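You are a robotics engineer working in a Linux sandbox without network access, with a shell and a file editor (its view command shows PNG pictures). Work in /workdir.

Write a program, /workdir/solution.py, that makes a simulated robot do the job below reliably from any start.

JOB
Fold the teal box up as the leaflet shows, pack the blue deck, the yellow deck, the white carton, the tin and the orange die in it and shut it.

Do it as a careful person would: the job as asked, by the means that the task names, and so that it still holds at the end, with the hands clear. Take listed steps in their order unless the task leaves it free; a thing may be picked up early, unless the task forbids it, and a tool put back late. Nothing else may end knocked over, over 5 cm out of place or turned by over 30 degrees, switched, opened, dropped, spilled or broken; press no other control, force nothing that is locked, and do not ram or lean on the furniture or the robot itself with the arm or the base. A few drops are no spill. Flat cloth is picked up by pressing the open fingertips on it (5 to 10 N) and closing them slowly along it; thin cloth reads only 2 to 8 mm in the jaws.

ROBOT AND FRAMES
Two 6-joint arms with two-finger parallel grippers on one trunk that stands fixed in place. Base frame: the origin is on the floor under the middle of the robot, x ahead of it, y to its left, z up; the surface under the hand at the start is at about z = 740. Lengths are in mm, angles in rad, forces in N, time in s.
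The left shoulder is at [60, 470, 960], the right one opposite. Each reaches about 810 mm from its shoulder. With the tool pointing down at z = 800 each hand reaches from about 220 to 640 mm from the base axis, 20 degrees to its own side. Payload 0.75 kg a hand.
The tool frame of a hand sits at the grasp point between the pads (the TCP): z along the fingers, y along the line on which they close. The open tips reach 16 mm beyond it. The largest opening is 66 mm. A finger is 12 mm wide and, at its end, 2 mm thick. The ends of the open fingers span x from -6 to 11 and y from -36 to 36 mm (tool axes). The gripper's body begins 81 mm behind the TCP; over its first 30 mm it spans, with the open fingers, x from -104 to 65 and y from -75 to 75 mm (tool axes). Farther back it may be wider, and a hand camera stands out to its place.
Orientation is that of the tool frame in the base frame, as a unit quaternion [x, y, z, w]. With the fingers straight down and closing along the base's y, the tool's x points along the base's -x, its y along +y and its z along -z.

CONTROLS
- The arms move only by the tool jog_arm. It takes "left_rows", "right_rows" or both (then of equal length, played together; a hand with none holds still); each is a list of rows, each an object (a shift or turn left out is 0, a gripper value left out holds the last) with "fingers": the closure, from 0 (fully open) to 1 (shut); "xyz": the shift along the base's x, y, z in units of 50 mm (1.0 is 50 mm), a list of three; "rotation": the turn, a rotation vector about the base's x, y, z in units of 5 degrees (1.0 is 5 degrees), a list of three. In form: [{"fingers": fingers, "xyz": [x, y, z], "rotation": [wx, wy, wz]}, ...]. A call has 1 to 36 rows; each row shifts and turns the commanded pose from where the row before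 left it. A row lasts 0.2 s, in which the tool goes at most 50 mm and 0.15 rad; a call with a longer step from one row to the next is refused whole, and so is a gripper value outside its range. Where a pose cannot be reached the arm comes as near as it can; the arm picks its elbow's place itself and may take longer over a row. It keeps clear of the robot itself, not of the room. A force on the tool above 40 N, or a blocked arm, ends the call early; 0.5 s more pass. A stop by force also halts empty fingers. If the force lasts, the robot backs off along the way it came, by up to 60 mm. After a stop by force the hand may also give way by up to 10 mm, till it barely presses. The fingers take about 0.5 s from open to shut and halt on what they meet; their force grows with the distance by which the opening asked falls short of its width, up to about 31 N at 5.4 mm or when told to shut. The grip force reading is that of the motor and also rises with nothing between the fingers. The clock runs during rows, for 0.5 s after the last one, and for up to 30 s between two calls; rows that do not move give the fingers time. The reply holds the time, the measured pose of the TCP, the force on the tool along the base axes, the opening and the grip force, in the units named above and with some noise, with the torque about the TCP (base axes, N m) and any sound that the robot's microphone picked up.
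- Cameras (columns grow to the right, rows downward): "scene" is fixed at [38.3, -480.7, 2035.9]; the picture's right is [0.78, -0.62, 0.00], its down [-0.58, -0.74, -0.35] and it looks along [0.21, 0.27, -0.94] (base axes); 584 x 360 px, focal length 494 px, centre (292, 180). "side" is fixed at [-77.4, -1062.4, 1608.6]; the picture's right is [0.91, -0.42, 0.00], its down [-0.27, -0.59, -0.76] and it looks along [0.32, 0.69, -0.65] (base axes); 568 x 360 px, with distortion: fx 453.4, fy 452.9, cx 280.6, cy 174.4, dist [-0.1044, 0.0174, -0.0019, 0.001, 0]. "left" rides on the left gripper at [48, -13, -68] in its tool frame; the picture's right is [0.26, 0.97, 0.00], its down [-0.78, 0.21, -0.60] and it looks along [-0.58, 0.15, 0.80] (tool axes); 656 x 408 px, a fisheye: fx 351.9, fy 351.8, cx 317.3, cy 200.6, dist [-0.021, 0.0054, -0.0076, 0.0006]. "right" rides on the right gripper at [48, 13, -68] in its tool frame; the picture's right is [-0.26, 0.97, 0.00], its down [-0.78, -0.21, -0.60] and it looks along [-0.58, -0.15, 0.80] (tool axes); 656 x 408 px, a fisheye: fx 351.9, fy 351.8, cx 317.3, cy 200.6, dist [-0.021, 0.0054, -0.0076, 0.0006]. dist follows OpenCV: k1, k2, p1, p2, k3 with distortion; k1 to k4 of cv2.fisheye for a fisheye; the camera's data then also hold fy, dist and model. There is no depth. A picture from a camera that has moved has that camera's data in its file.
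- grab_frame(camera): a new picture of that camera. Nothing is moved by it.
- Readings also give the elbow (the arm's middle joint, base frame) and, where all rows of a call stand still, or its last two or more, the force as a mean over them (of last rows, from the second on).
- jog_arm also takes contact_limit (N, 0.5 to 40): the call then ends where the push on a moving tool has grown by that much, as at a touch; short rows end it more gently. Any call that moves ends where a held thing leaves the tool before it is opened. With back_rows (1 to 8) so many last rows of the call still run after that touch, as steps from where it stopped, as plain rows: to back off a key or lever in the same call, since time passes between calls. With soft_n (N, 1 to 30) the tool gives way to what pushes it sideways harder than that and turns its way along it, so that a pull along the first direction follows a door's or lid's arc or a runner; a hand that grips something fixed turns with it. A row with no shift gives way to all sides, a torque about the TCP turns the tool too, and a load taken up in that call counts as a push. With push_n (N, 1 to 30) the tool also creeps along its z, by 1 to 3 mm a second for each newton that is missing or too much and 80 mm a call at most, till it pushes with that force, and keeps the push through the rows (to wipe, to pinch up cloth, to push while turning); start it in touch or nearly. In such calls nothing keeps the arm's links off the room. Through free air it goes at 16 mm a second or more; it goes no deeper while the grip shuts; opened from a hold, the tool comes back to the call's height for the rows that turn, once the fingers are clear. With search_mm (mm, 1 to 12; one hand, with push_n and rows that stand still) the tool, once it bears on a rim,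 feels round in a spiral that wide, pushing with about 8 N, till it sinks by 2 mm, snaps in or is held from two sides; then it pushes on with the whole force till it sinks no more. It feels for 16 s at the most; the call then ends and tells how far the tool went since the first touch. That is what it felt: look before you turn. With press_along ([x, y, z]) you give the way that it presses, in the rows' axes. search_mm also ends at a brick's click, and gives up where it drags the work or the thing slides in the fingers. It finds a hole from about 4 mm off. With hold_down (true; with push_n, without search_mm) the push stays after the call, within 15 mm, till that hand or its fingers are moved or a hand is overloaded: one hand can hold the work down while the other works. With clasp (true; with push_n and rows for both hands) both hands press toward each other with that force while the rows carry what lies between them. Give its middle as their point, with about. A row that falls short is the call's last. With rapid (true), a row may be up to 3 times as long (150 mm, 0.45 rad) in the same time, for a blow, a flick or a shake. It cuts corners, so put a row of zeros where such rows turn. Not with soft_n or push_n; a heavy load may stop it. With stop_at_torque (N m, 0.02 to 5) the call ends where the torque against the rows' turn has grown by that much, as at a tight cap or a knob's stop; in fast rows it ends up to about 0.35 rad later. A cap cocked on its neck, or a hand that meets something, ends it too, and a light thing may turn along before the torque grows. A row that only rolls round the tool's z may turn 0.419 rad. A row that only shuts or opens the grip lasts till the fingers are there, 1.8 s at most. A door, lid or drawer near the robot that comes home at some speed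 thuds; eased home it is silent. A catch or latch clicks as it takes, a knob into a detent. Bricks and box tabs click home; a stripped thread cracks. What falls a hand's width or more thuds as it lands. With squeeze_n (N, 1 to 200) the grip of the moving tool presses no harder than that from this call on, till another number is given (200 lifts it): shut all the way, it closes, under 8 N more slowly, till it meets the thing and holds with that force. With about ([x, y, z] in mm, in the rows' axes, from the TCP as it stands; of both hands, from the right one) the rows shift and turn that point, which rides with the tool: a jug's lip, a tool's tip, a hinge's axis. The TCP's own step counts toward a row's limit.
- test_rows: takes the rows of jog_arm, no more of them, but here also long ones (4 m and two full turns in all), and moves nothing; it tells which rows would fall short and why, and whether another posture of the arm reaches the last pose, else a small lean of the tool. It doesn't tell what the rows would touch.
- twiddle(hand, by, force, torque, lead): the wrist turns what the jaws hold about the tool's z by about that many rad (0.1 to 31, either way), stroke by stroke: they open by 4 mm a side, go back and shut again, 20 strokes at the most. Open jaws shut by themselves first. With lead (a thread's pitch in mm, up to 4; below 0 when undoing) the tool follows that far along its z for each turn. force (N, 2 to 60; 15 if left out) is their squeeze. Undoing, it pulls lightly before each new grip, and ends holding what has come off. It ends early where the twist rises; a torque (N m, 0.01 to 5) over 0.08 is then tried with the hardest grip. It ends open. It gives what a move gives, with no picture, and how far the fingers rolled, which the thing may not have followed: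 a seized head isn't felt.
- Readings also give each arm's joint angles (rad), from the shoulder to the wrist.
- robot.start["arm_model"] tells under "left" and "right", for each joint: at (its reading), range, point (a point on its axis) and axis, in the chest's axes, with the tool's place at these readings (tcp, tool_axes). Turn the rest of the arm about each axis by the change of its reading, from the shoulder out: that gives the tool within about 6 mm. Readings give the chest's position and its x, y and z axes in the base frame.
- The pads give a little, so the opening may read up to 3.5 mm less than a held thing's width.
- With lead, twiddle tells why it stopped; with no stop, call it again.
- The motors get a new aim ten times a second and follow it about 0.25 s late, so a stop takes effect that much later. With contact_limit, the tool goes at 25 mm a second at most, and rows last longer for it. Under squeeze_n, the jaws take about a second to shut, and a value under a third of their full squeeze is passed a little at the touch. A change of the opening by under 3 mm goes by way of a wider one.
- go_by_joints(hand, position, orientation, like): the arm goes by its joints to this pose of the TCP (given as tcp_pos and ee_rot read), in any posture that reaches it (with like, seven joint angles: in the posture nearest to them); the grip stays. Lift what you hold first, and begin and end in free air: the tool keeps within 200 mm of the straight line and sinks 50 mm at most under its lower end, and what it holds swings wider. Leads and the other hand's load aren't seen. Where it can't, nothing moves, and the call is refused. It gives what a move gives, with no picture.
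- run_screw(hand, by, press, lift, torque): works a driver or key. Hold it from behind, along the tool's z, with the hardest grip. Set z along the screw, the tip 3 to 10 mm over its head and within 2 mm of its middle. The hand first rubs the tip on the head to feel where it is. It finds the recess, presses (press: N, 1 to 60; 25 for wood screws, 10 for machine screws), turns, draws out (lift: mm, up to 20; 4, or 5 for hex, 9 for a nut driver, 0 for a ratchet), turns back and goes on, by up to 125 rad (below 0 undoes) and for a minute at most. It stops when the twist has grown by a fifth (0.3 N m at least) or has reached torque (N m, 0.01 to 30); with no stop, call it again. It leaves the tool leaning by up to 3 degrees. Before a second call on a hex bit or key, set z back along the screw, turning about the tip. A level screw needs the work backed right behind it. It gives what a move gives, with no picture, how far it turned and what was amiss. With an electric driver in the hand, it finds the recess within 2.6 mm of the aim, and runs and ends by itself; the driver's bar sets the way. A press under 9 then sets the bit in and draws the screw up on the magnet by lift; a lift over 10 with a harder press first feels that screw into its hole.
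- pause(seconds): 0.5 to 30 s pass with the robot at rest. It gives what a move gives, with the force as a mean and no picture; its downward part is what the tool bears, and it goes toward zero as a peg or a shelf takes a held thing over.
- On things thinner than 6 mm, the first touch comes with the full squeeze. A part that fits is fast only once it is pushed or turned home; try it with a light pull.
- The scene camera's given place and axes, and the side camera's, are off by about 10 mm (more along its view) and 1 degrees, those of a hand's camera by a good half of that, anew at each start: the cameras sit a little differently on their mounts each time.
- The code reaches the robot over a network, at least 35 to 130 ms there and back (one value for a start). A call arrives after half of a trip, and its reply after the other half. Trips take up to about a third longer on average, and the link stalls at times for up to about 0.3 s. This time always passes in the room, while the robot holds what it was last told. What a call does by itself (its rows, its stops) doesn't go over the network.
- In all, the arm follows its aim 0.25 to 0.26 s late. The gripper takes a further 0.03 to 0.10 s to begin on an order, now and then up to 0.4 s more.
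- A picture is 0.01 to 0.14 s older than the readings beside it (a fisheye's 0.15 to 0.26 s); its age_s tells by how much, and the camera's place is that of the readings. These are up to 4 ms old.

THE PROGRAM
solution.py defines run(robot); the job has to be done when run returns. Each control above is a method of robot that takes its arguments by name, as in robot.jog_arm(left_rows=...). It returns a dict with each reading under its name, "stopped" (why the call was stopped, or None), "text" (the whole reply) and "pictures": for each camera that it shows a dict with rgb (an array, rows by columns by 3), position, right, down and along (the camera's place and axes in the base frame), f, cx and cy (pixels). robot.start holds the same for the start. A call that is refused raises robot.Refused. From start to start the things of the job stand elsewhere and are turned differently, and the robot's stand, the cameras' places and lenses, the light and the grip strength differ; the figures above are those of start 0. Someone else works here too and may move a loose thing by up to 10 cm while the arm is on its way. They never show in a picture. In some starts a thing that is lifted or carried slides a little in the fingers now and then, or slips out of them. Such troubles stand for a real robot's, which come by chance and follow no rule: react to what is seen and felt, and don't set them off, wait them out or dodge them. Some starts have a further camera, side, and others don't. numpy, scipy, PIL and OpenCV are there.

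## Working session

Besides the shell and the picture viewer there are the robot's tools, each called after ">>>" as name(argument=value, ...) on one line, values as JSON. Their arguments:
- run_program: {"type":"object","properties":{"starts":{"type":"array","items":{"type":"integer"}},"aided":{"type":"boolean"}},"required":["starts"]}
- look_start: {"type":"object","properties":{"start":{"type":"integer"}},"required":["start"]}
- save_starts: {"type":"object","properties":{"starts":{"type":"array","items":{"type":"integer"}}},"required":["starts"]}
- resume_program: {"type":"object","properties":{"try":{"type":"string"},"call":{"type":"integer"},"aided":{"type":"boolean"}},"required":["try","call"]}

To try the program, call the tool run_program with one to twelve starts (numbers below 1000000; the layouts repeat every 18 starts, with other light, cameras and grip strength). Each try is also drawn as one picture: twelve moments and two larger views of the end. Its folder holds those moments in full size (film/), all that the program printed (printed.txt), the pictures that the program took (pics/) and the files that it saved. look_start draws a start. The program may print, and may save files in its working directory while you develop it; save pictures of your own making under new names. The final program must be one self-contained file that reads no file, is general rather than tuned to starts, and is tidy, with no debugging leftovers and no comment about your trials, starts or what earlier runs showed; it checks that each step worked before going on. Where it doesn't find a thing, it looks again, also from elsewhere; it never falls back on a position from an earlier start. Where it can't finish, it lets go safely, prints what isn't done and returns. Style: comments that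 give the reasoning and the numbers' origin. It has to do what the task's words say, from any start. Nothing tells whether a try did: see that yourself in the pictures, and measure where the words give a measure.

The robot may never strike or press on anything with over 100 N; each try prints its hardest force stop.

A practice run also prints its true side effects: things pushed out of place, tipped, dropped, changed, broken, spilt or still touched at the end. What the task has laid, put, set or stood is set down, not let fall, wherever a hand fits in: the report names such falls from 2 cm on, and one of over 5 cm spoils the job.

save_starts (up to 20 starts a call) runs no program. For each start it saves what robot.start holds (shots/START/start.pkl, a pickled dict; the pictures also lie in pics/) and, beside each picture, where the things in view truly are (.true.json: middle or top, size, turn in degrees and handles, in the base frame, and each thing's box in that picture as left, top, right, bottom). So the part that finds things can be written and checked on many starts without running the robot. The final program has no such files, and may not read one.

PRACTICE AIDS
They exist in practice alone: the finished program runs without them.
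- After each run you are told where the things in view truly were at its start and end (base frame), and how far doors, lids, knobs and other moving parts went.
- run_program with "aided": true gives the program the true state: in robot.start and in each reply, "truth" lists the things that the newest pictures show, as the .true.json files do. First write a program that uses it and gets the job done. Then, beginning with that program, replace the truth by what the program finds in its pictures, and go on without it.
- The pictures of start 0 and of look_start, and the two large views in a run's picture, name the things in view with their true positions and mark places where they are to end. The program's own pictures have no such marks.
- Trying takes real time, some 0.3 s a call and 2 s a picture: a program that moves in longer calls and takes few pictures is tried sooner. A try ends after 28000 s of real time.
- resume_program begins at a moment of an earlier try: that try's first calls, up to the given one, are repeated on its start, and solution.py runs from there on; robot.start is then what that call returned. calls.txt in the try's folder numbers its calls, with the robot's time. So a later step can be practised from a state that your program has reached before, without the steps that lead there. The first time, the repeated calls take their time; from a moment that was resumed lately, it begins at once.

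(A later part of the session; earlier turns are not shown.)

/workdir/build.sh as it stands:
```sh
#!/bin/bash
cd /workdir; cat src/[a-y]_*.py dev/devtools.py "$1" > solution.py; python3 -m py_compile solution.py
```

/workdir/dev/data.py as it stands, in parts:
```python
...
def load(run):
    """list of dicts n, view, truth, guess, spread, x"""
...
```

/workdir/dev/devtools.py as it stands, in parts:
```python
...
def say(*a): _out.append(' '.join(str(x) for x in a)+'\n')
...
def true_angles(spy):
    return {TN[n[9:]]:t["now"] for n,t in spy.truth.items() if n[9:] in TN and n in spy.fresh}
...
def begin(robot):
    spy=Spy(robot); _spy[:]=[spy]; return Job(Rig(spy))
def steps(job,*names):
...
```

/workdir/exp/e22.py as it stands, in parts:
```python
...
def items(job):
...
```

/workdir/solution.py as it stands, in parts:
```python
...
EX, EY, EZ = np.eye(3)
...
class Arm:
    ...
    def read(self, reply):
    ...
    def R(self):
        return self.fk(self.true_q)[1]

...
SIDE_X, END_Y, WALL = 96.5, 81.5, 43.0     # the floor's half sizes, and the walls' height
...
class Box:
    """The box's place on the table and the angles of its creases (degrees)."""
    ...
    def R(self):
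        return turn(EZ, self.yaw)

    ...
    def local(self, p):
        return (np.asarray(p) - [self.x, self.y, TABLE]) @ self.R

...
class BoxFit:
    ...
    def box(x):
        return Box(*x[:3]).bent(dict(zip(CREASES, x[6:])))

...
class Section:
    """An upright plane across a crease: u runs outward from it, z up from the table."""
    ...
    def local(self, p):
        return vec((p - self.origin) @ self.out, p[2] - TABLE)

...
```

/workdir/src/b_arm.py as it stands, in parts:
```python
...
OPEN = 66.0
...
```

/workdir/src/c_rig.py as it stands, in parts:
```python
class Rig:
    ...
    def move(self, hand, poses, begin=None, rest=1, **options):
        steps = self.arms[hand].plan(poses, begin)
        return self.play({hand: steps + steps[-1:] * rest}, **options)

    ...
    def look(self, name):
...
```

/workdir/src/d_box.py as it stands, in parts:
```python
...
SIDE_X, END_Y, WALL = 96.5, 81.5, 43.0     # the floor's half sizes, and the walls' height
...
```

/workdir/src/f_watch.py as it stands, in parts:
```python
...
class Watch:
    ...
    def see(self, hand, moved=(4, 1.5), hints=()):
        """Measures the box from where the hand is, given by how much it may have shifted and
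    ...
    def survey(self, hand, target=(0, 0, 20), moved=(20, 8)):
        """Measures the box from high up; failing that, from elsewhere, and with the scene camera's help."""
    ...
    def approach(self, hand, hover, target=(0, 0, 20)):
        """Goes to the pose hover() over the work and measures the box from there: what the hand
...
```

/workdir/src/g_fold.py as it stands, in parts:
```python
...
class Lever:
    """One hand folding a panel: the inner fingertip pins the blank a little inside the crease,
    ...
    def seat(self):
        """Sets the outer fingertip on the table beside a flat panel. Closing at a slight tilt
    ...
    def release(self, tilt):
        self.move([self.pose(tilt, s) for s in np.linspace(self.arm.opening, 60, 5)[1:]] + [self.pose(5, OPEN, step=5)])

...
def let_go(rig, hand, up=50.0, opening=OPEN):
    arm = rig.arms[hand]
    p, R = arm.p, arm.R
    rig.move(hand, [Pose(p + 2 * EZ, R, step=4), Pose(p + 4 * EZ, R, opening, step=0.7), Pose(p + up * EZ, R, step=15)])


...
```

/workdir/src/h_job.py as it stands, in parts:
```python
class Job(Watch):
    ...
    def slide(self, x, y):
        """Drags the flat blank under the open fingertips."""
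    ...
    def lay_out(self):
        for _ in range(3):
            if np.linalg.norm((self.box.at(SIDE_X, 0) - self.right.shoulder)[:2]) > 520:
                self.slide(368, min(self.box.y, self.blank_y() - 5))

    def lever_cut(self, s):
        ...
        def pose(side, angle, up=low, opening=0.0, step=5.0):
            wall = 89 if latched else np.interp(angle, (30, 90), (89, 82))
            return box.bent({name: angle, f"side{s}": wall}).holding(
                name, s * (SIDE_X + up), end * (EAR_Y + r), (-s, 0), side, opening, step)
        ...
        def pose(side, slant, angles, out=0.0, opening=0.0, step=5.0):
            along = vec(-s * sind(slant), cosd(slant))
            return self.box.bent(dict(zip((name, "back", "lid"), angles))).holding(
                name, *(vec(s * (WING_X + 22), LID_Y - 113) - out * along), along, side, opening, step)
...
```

```bash
cd /workdir; cat exp/lift.py; for s in 1 6 15; do cut -c1-200 runs/068_start$s/trace.txt | tail -14; done; for s in 2 3 5 7 8 9 10 12 13 15; do echo S$s; sed -n '/== make_room/,/== side_walls/p' runs/069_start$s/trace.txt | sed 's/\[.*SEE[^|]*|/|/' | cut -c1-140; done
```

```text
def seat2(L, margin):
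    cut, arm = L.cut, L.arm
    edge, wide = L.width + margin, OPEN
    L.rig.travel(L.hand, [cut.pose(edge + 1, z, -4.5, wide, 1, step=s) for z, s in ((60, 30), (6, 12))], within=1.5)
    L.move([cut.pose(edge + 1, 0, -4.5, wide, 1, push=18, step=2)], squeeze_n=4.5)
    tilt = -3.0
    for _ in range(7):
        both = cut.pose(edge, 0, tilt, wide, 1, push=18, step=0.5)
        L.move([cut.pose(edge, 0, -4.5, arm.opening, 1, push=18), cut.pose(edge, 0, -4.5, wide, 1, push=18, step=2),
                both, both, cut.pose(edge, 0, tilt, wide - 11, 1, ask=wide - 16, push=18, step=0.8)], rest=2)
        dbg('.%.0f/%.0f' % (wide - arm.opening, arm.grip))
        if arm.opening < wide - 13.5: tilt += 0.4
        else: return tilt, edge
    raise Slipped

def trial(job, drag0, drag, squeeze, push, step, name):
    s = 1
    job.approach("right", lambda: job.lever_cut(s).pose(WALL + 5, 70, -4, OPEN, 1, step=30))
    L = Lever(job.rig, "right", job.lever_cut(s), WALL); arm = L.arm
    dbg(name)
    try:
        tilt, edge = seat2(L, 8)
        o = arm.opening; L.pin = edge - o - drag0
        poses = [L.pose(tilt, o, 7, push=push, step=1)]
        for t in np.arange(tilt + 1, 5.5, 1.0):
            L.pin -= drag
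            poses.append(L.pose(t, o, 7, push=push, step=step))
        L.move(poses, squeeze_n=squeeze)
        job.rig.look('right')
        say('=> %s s+=%.1f do%.1f g%.0f F%.0f' % (name, true_angles(job.rig.robot).get('side1', -1), arm.opening - o, arm.grip, arm.force @ L.cut.out))
        L.move([L.pose(0, o, 7, push=10), L.pose(0, OPEN, push=5)])
    except Slipped:
        say('slipped')
    let_go(job.rig, "right", 70)
    if not job.see("right", (12, 3)): job.survey("right")
    job.box.angle['side1'] = 0.0
    if job.box.x < 345: job.slide(385, job.box.y)

def exp(job):
    for _ in range(2):
        trial(job, 4, 0.3, 8, 20, 1.0, 'A')
        trial(job, 8, 1.0, 8, 20, 1.0, 'B')
        trial(job, 8, 1.0, 12, 20, 1.0, 'C')
        trial(job, 4, 0.3, 12, 20, 1.0, 'D')
        trial(job, 8, 1.0, 17, 25, 1.0, 'E')
def run(robot):
    steps(begin(robot), 'calibrate', exp)
A .16/0 .12/4 => A s+=11.0 do-0.8 g7 F5
[93r 118,-14,72 o66 SEE 1.00/540 dz-1 e-3,-6,-1 | 380,-206,-29 ]
[95r 110,-9,75 o66 SEE 0.99/676 dz-0 e-4,-6,-1 | 380,-206,-29 ]
B .17/0 .14/1 .14/9 .8/2 => B s+=10.6 do-0.8 g6 F6
[110r 112,-11,73 o66 SEE 1.00/569 dz-0 e-3,-6,-1 | 377,-204,-30 ]
[112r 112,-7,73 o66 SEE 1.00/618 dz-1 e-4,-7,-1 | 377,-204,-30 ]
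C .15/3 .15/4 .10/6 => C s+=10.4 do-1.2 g9 F6
[123r 118,-12,72 o66 SEE 1.00/552 dz-0 e-3,-6,-1 | 374,-202,-31 ]
[125r 114,-8,75 o66 SEE 1.00/570 dz-0 e-3,-6,-1 | 374,-202,-31 ]
D .15/2 .14/3 .12/2 => D s+=10.2 do-1.1 g10 F5
[139r 117,-14,70 o66 SEE 1.00/552 dz-0 e-3,-6,0 | 376,-202,-32 ]
[141r 111,-11,72 o66 SEE 1.00/629 dz-1 e-4,-6,0 | 376,-202,-32 ]
E .15/2 .13/3 => E s+=10.2 do-4.4 g9 F7
[153r 123,-15,71 o66 SEE 1.00/518 dz-1 e-2,-5,-1 | 369,-198,-32 ]
A .16/0 .14/2 .11/3 => A s+=10.2 do-0.6 g6 F7
[119r 116,-11,70 o66 SEE 0.99/578 dz-0 e5,-5,0 | 371,-91,-3 ]
[121r 113,-10,71 o66 SEE 0.98/613 dz-1 e4,-6,0 | 371,-91,-3 ]
B .16/1 .13/0 => B s+=10.8 do-2.0 g8 F7
[130r 120,-11,70 o66 SEE 0.99/565 dz-0 e5,-6,0 | 365,-91,-4 ]
[132r 112,-8,73 o66 SEE 0.97/624 dz-0 e5,-6,0 | 365,-91,-4 ]
C .13/5 => C s+=9.4 do-4.3 g6 F7
[142r 124,-7,73 o66 SEE 0.98/532 dz-0 e6,-5,0 | 358,-93,-5 ]
[144r 115,-7,75 o66 SEE 0.96/583 dz-1 e5,-6,0 | 358,-93,-5 ]
D .13/0 => D s+=0.6 do-6.2 g4 F7
[156r 125,-12,70 o65 SEE 0.98/543 dz-0 e5,-6,0 | 356,-93,-5 ]
[158r 110,-10,72 o65 SEE 0.99/638 dz-0 e5,-5,0 | 356,-93,-5 ]
E .15/0 .13/4 => E s+=10.5 do-1.8 g11 F8
[168r 119,-10,70 o66 SEE 0.98/559 dz-0 e5,-5,0 | 350,-95,-6 ]
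A .15/5 .13/4 => A s+=10.9 do-0.4 g7 F4
[102r 120,-15,73 o66 SEE 1.00/555 dz-1 e2,0,0 | 357,-178,-37 ]
[104r 113,-10,73 o66 SEE 1.00/593 dz-1 e2,0,0 | 357,-178,-37 ]
B .16/3 .14/3 .7/2 => B s+=11.0 do-1.0 g6 F6
[114r 113,-13,72 o66 SEE 1.00/581 dz-1 e2,1,1 | 356,-176,-38 ]
[116r 111,-11,73 o66 SEE 1.00/628 dz-1 e1,0,1 | 356,-176,-38 ]
C .15/4 .11/4 => C s+=11.5 do-1.8 g11 F6
[125r 118,-14,72 o66 SEE 0.99/534 dz-1 e2,1,1 | 352,-170,-39 ]
[127r 110,-12,71 o66 SEE 1.00/626 dz-1 e2,0,1 | 352,-170,-39 ]
D .14/6 => D s+=10.1 do-1.7 g10 F3
[136r 119,-13,73 o65 SEE 1.00/541 dz-1 e3,1,1 | 353,-170,-39 ]
[138r 110,-9,73 o65 SEE 1.00/594 dz-1 e2,0,1 | 353,-170,-39 ]
E .15/1 .12/9 => E s+=10.6 do-2.8 g9 F5
[147r 119,-11,72 o66 SEE 1.00/552 dz-1 e2,1,1 | 351,-165,-40 ]
S2
== make_room 25 t=57
| 419,-180,-3 ]
| 367,-211,-3 ]
| 367,-211,-3 ]
.15/2 .13/4 .10/3 b12/7 r40:-1/6 r50:0/6 r55:0/8 | 353,-215,-4 s+=23 ]
meet0 r58:1/5 r96:-8/0 | 345,-217,-4 s+=71 ]
g2.0 | 396,-212,0 s+=82 ]
| 396,-212,0 ]
.14/4 .3/3 b18/7 r45:-1/6 r57:-0/5 | 406,-207,-1 s-=25 ]
meet-0 r58:1/5 r96:-9/0 | 409,-204,-1 s-=74 ]
g2.1 | 380,-208,0 s-=81 ]
== side_walls 108 t=347
S3
== make_room 25 t=55
| 432,-218,-17 ]
.11/3 b11/7 r41:-0/6 r52:0/7 r57:1/7 | 419,-213,-18 s+=23 ]
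meet1 r56:1/6 r95:-8/0 | 416,-214,-19 s+=73 ]
g1.9 | 402,-208,1 s+=82 ]
| 402,-208,1 ]
.14/2 .9/3 b13/7 r41:-0/6 r51:-0/8 r57:0/6 | 412,-204,0 s-=25 ]
meet-1 r57:0/6 r96:-10/0 | 418,-202,0 s-=74 ]
g2.1 | 384,-205,1 s-=80 ]
== side_walls 100 t=280
S5
board [418.2 158. ] 5 <blue 0.85  e3,12,0 > <yell 0.85  e-1,11,-2 > <whit 0.86  e-2,16,-2 > <tin 0.92  e2,16,0 > <oran 0.66  e-2,19,-13 > ed
| 368,-314,2 ]
.15/4 .16/2 .12/3 b3/0 | 365,-315,1 ]
.16/0 .15/5 .12/3 b4/0 | 363,-314,0 ]
.16/0 .15/3 .13/5 b5/0 | 361,-314,-1 ]
.16/0 .15/1 .12/2 b11/6 r40:-1/6 r49:-1/6 r53:-0/6 | 350,-313,-2 s+=22 ]
meet-3 r50:-0/4 r85:-8/0 | 344,-313,-2 s+=71 ]
g1.9 | 398,-213,0 s+=82 ]
| 398,-213,0 ]
.12/6 b10/5 r41:-1/5 r50:0/5 r55:1/4 | 410,-209,1 s-=21 ]
meet-1 r53:1/8 r90:-8/0 | 418,-207,1 s-=72 ]
g1.7 | 382,-207,0 s-=81 ]
== side_walls 128 t=399
S7
== make_room 25 t=54
| 459,-159,7 ]
| 367,-177,7 ]
| 367,-177,7 ]
.15/2 .13/4 b2/0 | 365,-178,6 ]
.17/0 .16/1 .14/3   !! 54 row 2 (right): force on tool passed its limit at 40 N (readings are fr
slipped | 371,-177,6 ]
.18/0 .17/0 .15/1 .14/4 .11/2 b4/0 | 370,-175,5 ]
.17/0 .13/0 b2/0 | 367,-175,4 ]
.16/3 .15/2 .14/3 .10/4 b11/5 r39:-1/4 r48:-0/5 r53:-2/6 | 353,-176,3 s+=21 ]
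meet-0 r54:1/5 r92:-9/0   !! 105 row 14 (right): held thing left tool
| 339,-180,3 s+=70 ]
g2.1 | 398,-170,1 s+=82 ]
| 398,-170,1 ]
.14/4 .6/4 b15/8 r43:-1/6 r54:-0/9 r60:0/6 | 411,-166,1 s-=26 ]
meet-1 r59:1/4 r96:-6/0 | 418,-163,1 s-=71 ]
g1.5 | 384,-168,0 s-=81 ]
== side_walls 153 t=444
S8
== make_room 25 t=53
| 404,-155,15 ]
| 368,-180,16 ]
| 368,-180,16 ]
.16/2 .12/2 b10/7 r40:-1/6 r49:0/5 r53:0/6 | 356,-188,15 s+=21 ]
meet-1 r54:-0/7 r91:-8/0 | 349,-191,15 s+=71 ]
g1.9 | 396,-178,-1 s+=82 ]
| 396,-178,-1 ]
.16/1 .12/3 b11/6 r40:-1/4   !! 90 row 3 (right): force on tool passed its limit at 40 N (readings are fr
slipped | 399,-173,0 s-=15 ]
meet0 r59:0/5 | 399,-173,0 s-=19 ]
meet0 r54:2/6 r92:-9/0 | 403,-171,0 s-=72 ]
g1.8 | 381,-178,0 s-=82 ]
== side_walls 122 t=312
S9
== make_room 25 t=56
| 399,-183,18 ]
| 362,-183,18 ]
| 362,-183,18 ]
.14/0 .15/0 .12/3 b10/6 r39:-0/6 r48:-0/5 r53:0/5 | 352,-184,18 s+=21 ]
meet-0 r54:1/6 r92:-7/8 | 325,-197,18 s+=30 ]
| 325,-197,18 ]
| 374,-187,17 ]
| 374,-187,17 ]
meet-3 r62:0/5 r96:-8/0 | 359,-195,18 s+=68 ]
g2.2 | 396,-174,0 s+=82 ]
| 396,-174,0 ]
.11/4 b9/8 r40:-1/6 r49:-0/8 r53:-0/6 | 413,-171,0 s-=22 ]
meet-1 r54:1/5 r91:-8/0 | 417,-169,0 s-=72 ]
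g1.7 | 380,-174,0 s-=82 ]
== side_walls 137 t=358
S10
== make_room 25 t=56
| 450,-134,8 ]
| 371,-174,10 ]
| 371,-174,10 ]
.16/3 .13/3 b2/0 | 370,-175,9 ]
.12/3 b3/0 | 369,-175,8 ]
.15/6 .14/3 .9/2 b8/0 | 368,-176,7 ]
.15/2 .13/2 .10/3 b6/0 | 367,-176,7 ]
.12/4 b3/0 | 366,-176,6 ]
.11/5 b3/0 | 364,-177,5 ]
.12/4 b9/8 r40:-1/6 r49:-1/6 r53:-1/4 | 349,-179,4 s+=21 ]
meet-2 r50:0/5 r85:-8/0 | 340,-180,3 s+=71 ]
g1.7 | 435,-178,-1 s+=82 ]
| 435,-178,-1 ]
.11/2 b11/6 r41:-1/4 r51:-0/6 r57:1/5 | 447,-172,-1 s-=23 ]
meet-1 r55:1/6 r93:-9/0 | 453,-170,-1 s-=73 ]
g1.9 | 375,-176,-1 s-=82 ]
== side_walls 144 t=463
S12
== make_room 25 t=56
| 396,-99,-8 ]
| 375,-172,-11 ]
| 375,-172,-11 ]
.14/0 .12/5 b10/5 r40:-4/7 r47:-0/6 r49:-0/5 | 361,-168,-13 s+=21 ]
meet-2 r51:1/5 r86:-7/1 | 356,-168,-13 s+=71 ]
g1.7 | 404,-177,1 s+=82 ]
| 404,-177,1 ]
.15/0 .6/4 b15/8 r43:-1/6 r54:0/5 r61:1/6 | 415,-170,1 s-=25 ]
meet-1 r58:1/4 r96:-9/0 | 419,-168,1 s-=73 ]
g1.8 | 387,-171,1 s-=82 ]
== side_walls 104 t=308
S13
== make_room 25 t=55
| 342,-179,25 ]
.14/6 .11/2 b4/0 | 339,-182,24 ]
.15/5 .13/5 .11/4 b4/0 | 336,-182,23 ]
.16/0 .12/3 b3/0 | 335,-183,22 ]
| 335,-183,22 ]
| 377,-171,22 ]
| 377,-171,22 ]
.16/2 .16/1 .11/3 b11/6 r40:-1/8 r48:-1/6 r52:0/6 | 366,-175,21 s+=23 ]
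meet-2 r52:-1/6 r88:-7/0 | 358,-181,21 s+=71 ]
g1.9 | 399,-174,-1 s+=82 ]
| 399,-174,-1 ]
.12/4 b9/5 r40:-1/6 r49:-0/6 r54:1/5 | 411,-170,-1 s-=21 ]
meet-3 r52:1/5 r87:-7/0 | 416,-168,-1 s-=72 ]
g1.7 | 382,-174,-1 s-=82 ]
== side_walls 139 t=417
S15
== make_room 25 t=53
| 357,-189,-35 ]
.15/1 .13/5 b2/0 | 354,-188,-36 ]
.16/3 .12/2 b3/0 | 352,-186,-36 ]
.16/0 .13/4 .12/4 b4/0 | 349,-186,-37 ]
.15/4 .14/3 .10/3 b5/0 | 348,-187,-38 ]
.15/1 .14/4 .9/4 b6/0 | 348,-186,-39 ]
.16/4 .13/2 b2/0 | 347,-185,-40 ]
.14/2 .11/2 b5/0 | 348,-185,-40 ]
.15/2 .10/2 b6/0 | 349,-186,-41 ]
.15/0 .11/4 b4/0 | 348,-185,-42 s+=4 ]
.15/2 .14/5 .10/4 b11/6 r41:-0/7 r52:-0/6 r56:0/5 | 342,-180,-43 s+=23 ]
meet-3 r53:1/6 r89:-5/7 | 329,-169,-42 s+=39 ]
| 329,-169,-42 ]
| 374,-168,-42 ]
| 374,-168,-42 ]
meet-3 r72:-3/2 r96:-9/0 | 372,-166,-42 s+=74 ]
g2.0 | 395,-175,-1 s+=82 ]
| 395,-175,-1 ]
.15/7 .8/4 b14/8 r43:-1/4 r52:-0/6   !! 183 row 3 (right): force on tool passed its limit at 40 N (readings are fr
slipped | 406,-168,-1 s-=22 ]
meet0 r56:1/6 r96:-8/0 | 411,-167,-1 s-=73 ]
g2.0 | 376,-181,-1 s-=81 ]
== side_walls 203 t=632
```

```bash
cd /workdir; cat dev/calls.py dev/tips.py; python3 - <<'E'
import pickle,numpy as np
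np.set_printoptions(suppress=True,precision=2,linewidth=200)
def show(run,a,b):
    log,_=pickle.load(open(f'/workdir/runs/{run}/log.pkl','rb'))
    for n,name,k,r in log:
        if a<=n<=b and name=='jog_arm':
            rows=k['right_rows']
            print(n,{x:y for x,y in k.items() if 'rows' not in x},len(rows),'t=%.1f'%r['time'],r['right_tcp_pos'],'o',r['right_opening'],'g',r['right_grasp_force'],'F',r['right_wrist_force'])
            if 'squeeze_n' in k and k['squeeze_n']==8:
                for w in rows: print('    ',np.array(w['xyz'])*50,np.array(w['rotation'])*5,'%.1f'%(66-66*w['fingers']))
show('069_start6',39,46); print(); show('068_start6',108,118)
E
```

```text
import sys,glob,pickle,numpy as np
from scipy.spatial.transform import Rotation as Ro
np.set_printoptions(suppress=True, linewidth=200, precision=1)
run=glob.glob('/workdir/runs/'+sys.argv[1]+'*')[-1]; L=pickle.load(open(run+'/log.pkl','rb')); L=L[0] if isinstance(L,tuple) else L
hs=sys.argv[4:] or ['left','right']
for n,name,k,r in L:
    if int(sys.argv[2])<=n<=int(sys.argv[3]) and name!='grab_frame':
        o=[]
        for h in hs:
            R=Ro.from_quat(r[h+'_ee_rot']).as_matrix(); p=np.array(r[h+'_tcp_pos'])+R@[4,0,16]
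            o+=[h[0],len(k.get(h+'_rows',[])),p,'z',np.degrees(R[:2,2]),'F',np.array(r[h+'_wrist_force']),'o%.1f g%.1f'%(r[h+'_opening'],r[h+'_grasp_force'])]
        print(n,*o,k.get('squeeze_n',''),(r['stopped'] or '')[:40])
# tips.py RUN hand cutx cuty outx outy from to : fingertips in a section of the last seen box
import sys,glob,pickle,runpy,numpy as np
G=runpy.run_path('/workdir/solution.py'); globals().update(G['run'].__globals__)
run=glob.glob('/workdir/runs/'+sys.argv[1])[-1]; log,views=pickle.load(open(run+'/log.pkl','rb'))
job=pickle.load(open(sorted(glob.glob(run+'/ck_*.pkl'))[0],'rb'))[2]; h=sys.argv[2]; arm=job.rig.arms[h]
cx,cy,ox,oy,a,b=map(float,sys.argv[3:9])
for n,name,k,r in log:
    if not(a<=n<=b) or name=='grab_frame': continue
    v=[v for v in views if v['n']<n and 'x' in v][-1]; box=Box(*v['x'][:3]); cut=Section(box,cx,cy,(ox,oy),(0,1)); arm.read(r)
    y=arm.R[:,1]*np.sign(arm.R[:,1]@cut.out); along=np.cross(cut.out,EZ); lean=np.degrees(np.arcsin(arm.R[:,2]@along)); dz=TIP_HALF*abs(sind(lean))
    o,i=(cut.local(arm.p+s*y*arm.opening/2)-[0,dz] for s in (1,-1))
    print(n,'rows%d'%len(k.get(h+'_rows',[])),'out',o,'in',i,'tilt %.1f lean %.0f yaw %.0f'%(np.degrees(np.arcsin(y[2])),lean,np.degrees(np.arcsin(y@along))),'F',np.array([arm.force@cut.out,arm.force[2]]),'o%.1f g%.1f'%(arm.opening,arm.grip),k.get('squeeze_n',''),(r['stopped'] or '')[11:40])
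39 {} 9 t=84.0 [486.4, -102.3, 766.6] o 66.1 g 0.0 F [-0.3, -0.3, 2.1]
40 {} 3 t=85.2 [483.7, -102.9, 763.3] o 66.1 g 0.1 F [-1.9, -2.2, 1.0]
41 {'squeeze_n': 4.5} 3 t=86.5 [483.5, -103.7, 757.4] o 65.2 g 0.0 F [-3.1, -0.9, 19.5]
42 {} 15 t=90.3 [488.5, -103.6, 756.3] o 51.6 g 3.2 F [-5.6, -2.3, 18.5]
43 {} 19 t=96.5 [487.7, -103.5, 756.4] o 52.9 g 5.3 F [-1.1, 0.8, 19.8]
44 {'squeeze_n': 8} 24 t=102.4 [474.2, -105.7, 763.8] o 44.8 g 0.1 F [4.6, 3.1, 13.5]
     [-3.27  3.2   7.19] [ 0.35 -0.41  0.04] 49.0
     [-2.52  1.52 -0.56] [-0.04  0.06 -0.14] 48.0
     [-1.09 -0.14 -0.55] [-0.03  0.06 -0.1 ] 46.9
     [-1.09 -0.14 -0.55] [-0.02  0.07 -0.01] 45.9
     [-1.09 -0.15 -0.55] [-0.02  0.07 -0.01] 44.9
     [-0.7  -0.5   0.36] [-0.09 -1.04  0.08] 44.9
     [-1.01 -0.13  0.36] [ 0.01 -0.95  0.02] 44.9
     [-1.01 -0.14  0.36] [ 0.01 -0.95  0.02] 44.9
     [-1.01 -0.14  0.38] [ 0.01 -0.95  0.02] 44.9
     [-1.01 -0.14  0.37] [ 0.01 -0.95  0.02] 44.9
     [-1.01 -0.14  0.36] [ 0.01 -0.96  0.02] 44.9
     [-1.01 -0.14  0.35] [ 0.01 -0.96  0.02] 44.9
     [-1.01 -0.14  0.35] [ 0.01 -0.96  0.01] 44.9
     [-0.63 -0.12  0.29] [ 0.01 -0.85  0.01] 44.9
     [-0.62 -0.12  0.29] [ 0.01 -0.85  0.01] 44.9
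     [-0.61 -0.12  0.28] [ 0.01 -0.85  0.01] 44.9
     [-0.65 -0.13  0.31] [ 0.01 -0.97  0.01] 44.9
     [-0.63 -0.13  0.31] [ 0.01 -0.97  0.01] 44.9
     [-0.62 -0.13  0.3 ] [ 0.01 -0.97  0.01] 44.9
     [-0.61 -0.13  0.3 ] [ 0.01 -0.97  0.01] 44.9
     [-0.63 -0.13  0.29] [ 0.01 -0.98  0.01] 44.9
     [-0.62 -0.13  0.29] [ 0.01 -0.98  0.01] 44.9
     [-0.6  -0.13  0.29] [ 0.01 -0.98  0.01] 44.9
     [-0.59 -0.12  0.29] [ 0.01 -0.98  0.01] 44.9
45 {} 10 t=105.0 [485.5, -106.2, 760.6] o 65.5 g 0.1 F [-1.1, -1.3, 15.5]
46 {} 10 t=107.6 [486.1, -106.9, 828.6] o 66.0 g 0.1 F [-0.5, 0.1, -2.1]

108 {} 3 t=253.5 [482.3, -109.2, 762.2] o 66.0 g 0.0 F [-2.1, -0.2, 0.2]
109 {} 4 t=254.8 [483.5, -104.1, 767.4] o 66.0 g 0.1 F [0.7, 0.2, 0.7]
110 {} 3 t=256.0 [482.5, -106.9, 761.9] o 66.0 g 0.0 F [-1.4, -0.9, 0.8]
111 {'squeeze_n': 4.5} 3 t=257.2 [482.4, -107.6, 757.8] o 65.0 g 0.1 F [-3.1, -2.2, 23.6]
112 {} 15 t=261.3 [489.2, -107.9, 756.4] o 50.1 g 0.2 F [-1.3, -1.3, 19.9]
113 {} 19 t=266.1 [487.6, -107.8, 756.4] o 52.4 g 2.4 F [-2.5, -1.2, 20.2]
114 {} 20 t=277.1 [486.6, -107.4, 756.4] o 55.2 g 2.9 F [-7.2, -5.4, 23.1]
115 {'squeeze_n': 8} 12 t=280.5 [483.6, -107.9, 760.3] o 54.6 g 6.5 F [7.0, 4.0, 13.8]
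     [-3.62  3.43  7.23] [ 0.34 -0.41  0.03] 49.6
     [-2.28  1.26 -0.48] [-0.04  0.06 -0.22] 49.3
     [-1.11 -0.11 -0.47] [-0.02  0.07 -0.01] 48.9
     [-1.11 -0.11 -0.47] [-0.02  0.07 -0.01] 48.6
     [-1.11 -0.11 -0.47] [-0.02  0.07 -0.01] 48.2
     [-0.5  -0.44  0.38] [-0.13 -1.03  0.07] 48.2
     [-0.8  -0.1   0.38] [-0.04 -0.95  0.02] 48.2
     [-0.8 -0.1  0.4] [-0.04 -0.95  0.02] 48.2
     [-0.81 -0.1   0.39] [-0.04 -0.95  0.02] 48.2
     [-0.81 -0.1   0.39] [-0.04 -0.96  0.02] 48.2
     [-0.81 -0.1   0.38] [-0.04 -0.96  0.01] 48.2
     [-0.81 -0.1   0.37] [-0.04 -0.96  0.01] 48.2
117 {} 7 t=283.0 [486.6, -107.8, 757.6] o 65.7 g 0.0 F [-5.7, -3.5, 7.1]
118 {} 10 t=285.6 [486.7, -107.6, 824.9] o 65.7 g 0.1 F [-0.1, 0.9, -1.5]
```

```bash
cd /workdir; cat > dev/lifts.py <<'E'
import sys,glob,pickle,runpy,numpy as np
G=runpy.run_path('/workdir/solution.py'); globals().update(G['run'].__globals__)
for run in sorted(sum((glob.glob('/workdir/runs/'+a) for a in sys.argv[1:]),[])):
    log,views=pickle.load(open(run+'/log.pkl','rb'))
    job=pickle.load(open(run+'/ck_calibrate.pkl','rb'))[2]; arm=job.rig.arms['right']; out=[]
    for i,(n,name,k,r) in enumerate(log):
        if name=='jog_arm' and k.get('squeeze_n') in (8,12,17) and len(k.get('right_rows',[]))>8 and log[i-1][3]['right_opening']>50 and abs(log[i-1][3]['right_wrist_force'][2])>10:
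            v=[v for v in views if v['n']<n and 'x' in v][-1]; box=Box(*v['x'][:3]); arm.read(log[i-1][3]); s=np.sign(box.local(arm.p)[0])
            cut=Section(box,s*SIDE_X,0,(s,0),(0,1)); w=[]
            for rr in (log[i-1][3],r):
                arm.read(rr); y=arm.R[:,1]*np.sign(arm.R[:,1]@cut.out); along=np.cross(cut.out,EZ)
                o,inn=(cut.local(arm.p+k*y*arm.opening/2) for k in (1,-1))
                w.append('out%.0f,%.1f in%.0f,%.1f t%.1f l%.1f y%.1f F%.0f,%.0f o%.0f g%.0f'%(*o,*inn,np.degrees(np.arcsin(y[2])),np.degrees(np.arcsin(arm.R[:,2]@along)),np.degrees(np.arcsin(y@along)),arm.force@cut.out,arm.force[2],arm.opening,arm.grip))
            out.append('%s %d s%+d cam%+d '%(run[-8:].strip('_start'),n,s,np.sign(arm.R[:,0]@box.R[:,1]))+' -> '.join(w))
    print(*(out[:2]+out[2:][-2:]),sep='\n')
E
python3 dev/lifts.py '069_start1' '069_start6' '069_start10' '069_start15' 069_start5 069_start3 069_start9 068_start6
```

```text
8_start6 36 s+1 cam-1 out50,-0.3 in-5,2.4 t-2.7 l0.8 y0.3 F-5,23 o55 g2 -> out49,8.2 in-5,2.7 t5.8 l-0.0 y0.4 F7,14 o55 g6
8_start6 57 s+1 cam-1 out50,0.0 in-3,2.6 t-2.8 l0.6 y-0.0 F-3,19 o53 g3 -> out41,6.9 in-11,2.5 t4.8 l0.2 y0.9 F8,12 o52 g6
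8_start6 152 s+1 cam-1 out50,-0.3 in-3,3.1 t-3.6 l0.7 y0.1 F-9,22 o53 g0 -> out46,6.6 in-0,2.5 t5.1 l-0.0 y0.7 F7,12 o47 g4
8_start6 164 s+1 cam-1 out49,-0.2 in-4,2.4 t-2.8 l0.3 y0.2 F-6,20 o53 g4 -> out43,7.6 in-8,2.6 t5.6 l-0.4 y1.2 F8,16 o51 g11
9_start1 36 s+1 cam-1 out49,-1.6 in-7,1.1 t-2.8 l1.0 y0.1 F-7,23 o56 g6 -> out37,15.4 in-9,2.3 t16.0 l0.3 y0.6 F4,11 o48 g0
9_start1 45 s+1 cam-1 out49,-1.6 in-4,1.1 t-2.9 l0.8 y0.3 F-5,21 o54 g5 -> out38,15.5 in-8,2.4 t16.2 l0.3 y1.0 F5,11 o47 g0
9_start1 157 s+1 cam-1 out49,-1.4 in-10,1.4 t-2.7 l1.1 y-0.0 F-3,20 o59 g2 -> out36,15.7 in-12,2.2 t15.7 l0.5 y1.0 F3,11 o50 g0
9_start1 168 s+1 cam-1 out48,-1.5 in-8,1.3 t-2.9 l0.9 y-0.3 F-3,18 o56 g4 -> out35,14.8 in-11,2.1 t15.5 l0.4 y0.6 F4,11 o48 g0
10 41 s+1 cam-1 out49,-0.6 in-4,2.3 t-3.1 l0.4 y-0.3 F-3,22 o53 g3 -> out35,14.4 in-8,2.4 t15.7 l0.1 y0.3 F5,13 o44 g0
10 48 s+1 cam-1 out50,-0.6 in-4,2.4 t-3.2 l0.3 y-0.3 F-4,20 o54 g3 -> out34,14.6 in-9,2.6 t15.6 l0.2 y0.2 F5,14 o45 g0
10 80 s+1 cam-1 out50,-0.8 in-5,2.2 t-3.1 l0.4 y-0.2 F-5,20 o55 g5 -> out33,15.1 in-11,2.9 t15.6 l0.4 y0.5 F5,13 o45 g0
10 87 s+1 cam-1 out51,-0.7 in-3,2.3 t-3.1 l0.2 y-0.1 F-4,19 o54 g4 -> out40,16.6 in-10,2.6 t15.8 l-0.1 y0.7 F8,12 o51 g8
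15 34 s+1 cam-1 out49,-0.9 in-4,1.8 t-2.9 l0.6 y-0.1 F-2,16 o53 g5 -> out36,14.1 in-6,2.3 t15.6 l0.1 y0.7 F3,9 o44 g0
15 43 s+1 cam-1 out49,-1.1 in-5,1.6 t-2.9 l0.8 y-0.1 F-3,19 o54 g2 -> out36,14.7 in-7,2.5 t15.6 l0.3 y0.9 F2,7 o45 g0
15 124 s+1 cam-1 out49,-1.3 in-7,1.5 t-2.8 l1.1 y0.0 F-3,20 o56 g4 -> out43,17.0 in-8,2.7 t15.6 l0.5 y1.3 F5,10 o53 g6
15 178 s-1 cam-1 out49,-0.3 in-9,2.4 t-2.6 l-0.3 y0.4 F-5,10 o58 g4 -> out44,18.5 in-10,2.4 t16.7 l-1.0 y0.1 F9,25 o56 g8
9_start3 35 s+1 cam-1 out51,-1.4 in-4,1.8 t-3.3 l0.8 y0.2 F-4,19 o55 g3 -> out41,16.9 in-10,2.2 t16.0 l0.6 y1.1 F6,12 o53 g7
9_start5 43 s+1 cam-1 out48,-1.1 in-6,1.5 t-2.8 l0.3 y-0.1 F-7,21 o54 g3 -> out33,14.7 in-10,2.5 t15.6 l0.3 y0.4 F5,12 o45 g0
9_start5 52 s+1 cam-1 out49,-1.1 in-4,1.6 t-2.8 l0.4 y-0.0 F-8,22 o54 g3 -> out35,15.1 in-9,2.6 t15.9 l0.2 y0.4 F6,11 o46 g0
9_start5 62 s+1 cam-1 out49,-1.0 in-4,1.7 t-2.8 l0.3 y-0.5 F-6,19 o53 g5 -> out36,15.6 in-9,2.9 t15.6 l0.3 y0.0 F5,13 o47 g0
9_start5 71 s+1 cam-1 out50,-1.0 in-5,1.6 t-2.8 l0.7 y0.1 F-7,22 o54 g2 -> out41,17.3 in-10,2.7 t16.0 l0.2 y0.7 F7,12 o53 g6
9_start6 44 s+1 cam-1 out50,-0.2 in-3,2.4 t-2.8 l0.1 y-0.4 F-1,20 o53 g5 -> out36,15.4 in-7,2.9 t16.2 l0.1 y0.5 F5,14 o45 g0
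9_start6 57 s+1 cam-1 out52,-0.2 in-2,2.3 t-2.7 l0.7 y0.7 F-3,20 o54 g3 -> out39,15.3 in-5,2.9 t15.8 l0.3 y1.1 F6,13 o45 g0
9_start6 185 s+1 cam-1 out50,-0.1 in-3,2.4 t-2.7 l0.6 y0.1 F-6,21 o53 g4 -> out37,15.0 in-5,3.0 t16.0 l0.0 y0.9 F5,13 o44 g0
9_start6 194 s+1 cam-1 out51,-0.1 in-4,2.4 t-2.6 l0.6 y-0.0 F-6,20 o55 g3 -> out38,15.3 in-6,3.0 t15.6 l0.4 y0.9 F5,15 o46 g0
9_start9 49 s+1 cam-1 out49,-0.0 in-5,2.7 t-2.9 l0.3 y-0.2 F-7,21 o54 g3 -> out40,18.0 in-9,3.4 t16.4 l-0.2 y0.1 F9,12 o52 g6
```

```bash
cd /workdir; cat > exp/lift2.py <<'E'

def trial(job, name, squeeze, push, deep, rate, drag, stages=(16,)):
    s = 1
    job.approach("right", lambda: job.lever_cut(s).pose(WALL + 5, 70, -4, OPEN, 1, step=30))
    L = Lever(job.rig, "right", job.lever_cut(s), WALL); arm = L.arm
    ok = False
    try:
        L.seat()
        o = arm.opening; t = L.level; w = []
        poses = [L.pose(t, o, 5, push=push, step=1.5)]
        for end in stages:
            while t < end:
                d = 1 if t < 2 else rate
                t += d; L.pin -= drag * d
                poses.append(L.pose(t, o, min(deep, 5 + 1.5 * (t - L.level)), push=push, step=max(1, 1.3 * d)))
            L.move(poses, squeeze_n=squeeze); poses = []
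            job.rig.look('right'); a = true_angles(job.rig.robot).get('side1', -1)
            w.append('t%.0f s+=%.0f do%.1f g%.0f F%.0f,%.0f' % (t, a, arm.opening - o, arm.grip, arm.force @ L.cut.out, arm.force[2]))
        say('=>', name, ' | '.join(w)); ok = a > 15
        L.release(16)
    except Slipped:
        say('slipped')
    let_go(job.rig, "right", 70)
    if not job.see("right", (12, 3)): job.survey("right")
    if job.box.x < 345: job.slide(385, job.box.y)
    return ok

def exp(job):
    job.lay_out()
    if job.box.x < 345: job.slide(375, job.box.y)
    V = [('deep', 8, 20, 16, 1, 0.3), ('fast', 8, 20, 8, 3.5, 0.3), ('hard', 13, 26, 10, 1, 0.3), ('drag', 8, 22, 8, 1, 1.0), ('all', 12, 25, 10, 3, 0.7)]
    k = int(abs(job.rig.robot.start['left_tcp_pos'][0] * 10)) % len(V)
    if trial(job, 'staged', 8, 20, 8, 1, 0.3, (1, 5, 8, 12, 16)): return
    for v in V[k:] + V[:k]:
        if trial(job, *v): return
def run(robot):
    steps(begin(robot), 'calibrate', exp)
E
./build.sh exp/lift2.py; python3 - <<'E'
import pickle
for s in (1,6,15,10,5,13): print(s,int(abs(pickle.load(open(f'/workdir/shots/{s}/start.pkl','rb'))['left_tcp_pos'][0]*10))%5)
E
tail -14 runs/069_start15/trace.txt | cut -c1-200; sed -n '/== ears/,/== front_wall/p' runs/069_start15/trace.txt | cut -c1-170
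```

```text
1 1
6 0
15 3
10 2
5 3
13 4
<oran 0.84 2,26,-3 e1,-1,-3 > == pack 480 t=1432
[484l -31,76,46 o0 F-4,4,21 | 350,-59,0 T=84 I=95 ]
[490l -32,144,120 o66 SEE 0.87/856 dz-3 e2,2,1 T-6 | 350,-52,-1 T=89 be-=90 B=91 L=44 ]
[496l -34,47,84 o38 F-1,3,3 | 348,-63,1 I=90 B=87 P=87 L=74 ]
[499l -32,41,63 o38 F-3,6,4 | 348,-63,1 L=82 ]
[502l -30,40,67 o42 F-1,-1,23 | 349,-62,0 ]
[506l -23,67,252 o66 SEE 0.94/1271 dz-2 e3,-1,0 T-6 I+6 w-+6 | 344,-47,-1 ]
  !! 508 row 14 (left): force on tool passed its limit at 42 N (readings are fr
[511l -25,60,246 o66 SEE 0.95/1300 dz-1 e2,-4,0 T-9 I+9 w-+6 | 346,-30,0 ]
  !! 513 row 15 (left): force on tool passed its limit at 44 N (readings are fr
[516l -26,63,246 o66 SEE 0.94/1331 dz-2 e3,-2,1 T-10 I+10 w-+6 | 346,-21,-1 T=93 I=86 ]
  !! 518 row 15 (left): force on tool passed its limit at 42 N (readings are fr
[521l -25,59,246 o66 SEE 0.91/1099 dz-1 e2,-4,1 T-11 I+10 w-+6 | 345,-6,-2 ]
FAILED the lid would not stay shut
== ears 249 t=803
g1.8 g1.8 [255l -52,150,111 o66 SEE 0.98/929 dz-1 e3,3,0 be-+9 | 387,-177,-1 s-=89 be-=56 ]
[262l -53,85,84 o66 F-4,7,1 | 385,-185,-2 s-=79 F=55 T=8 I=7 fe+=79 ]
[266l -55,81,82 o40 SEE 0.90/2723 dz1 e1,4,0 s--6 be-+10 | 385,-108,-2 fe-=89 s-=90 F=75 T=5 fe+=85 ]
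[268l -52,35,61 o32 F-4,7,5 | 386,-108,-2 fe-=108 F=92 T=62 I=12 fe+=102 ]
[270l -58,127,125 o66 SEE 0.91/1963 dz1 e0,3,0 s--6 T-7 I+6 be-+10 | 386,-108,-2 fe-=87 F=51 T=31 I=1 ]
[277l -52,81,1 o9 F4,-9,-8 | 386,-104,-2 F=90 T=71 I=109 be-=52 fe+=90 ]
[279l -53,81,0 o9 F0,3,17 | 386,-104,-2 T=76 I=104 ]
  !! 281  heard: click, click
[282l -50,80,5 o9 F0,2,21 | 387,-105,-2 T=80 I=101 ]
[285l -52,80,99 o66 SEE 0.96/1233 dz-0 e-2,1,0 be-+12 | 387,-105,-2 ]
[289l -31,78,44 o0 F-3,2,23 | 387,-105,-2 ]
[293r -42,-87,255 o66 SEE 0.88/1076 dz-0 e3,3,0 be-+10 | 387,-107,-2 be-=55 s+=89 ]
== front_wall 293 t=924
```

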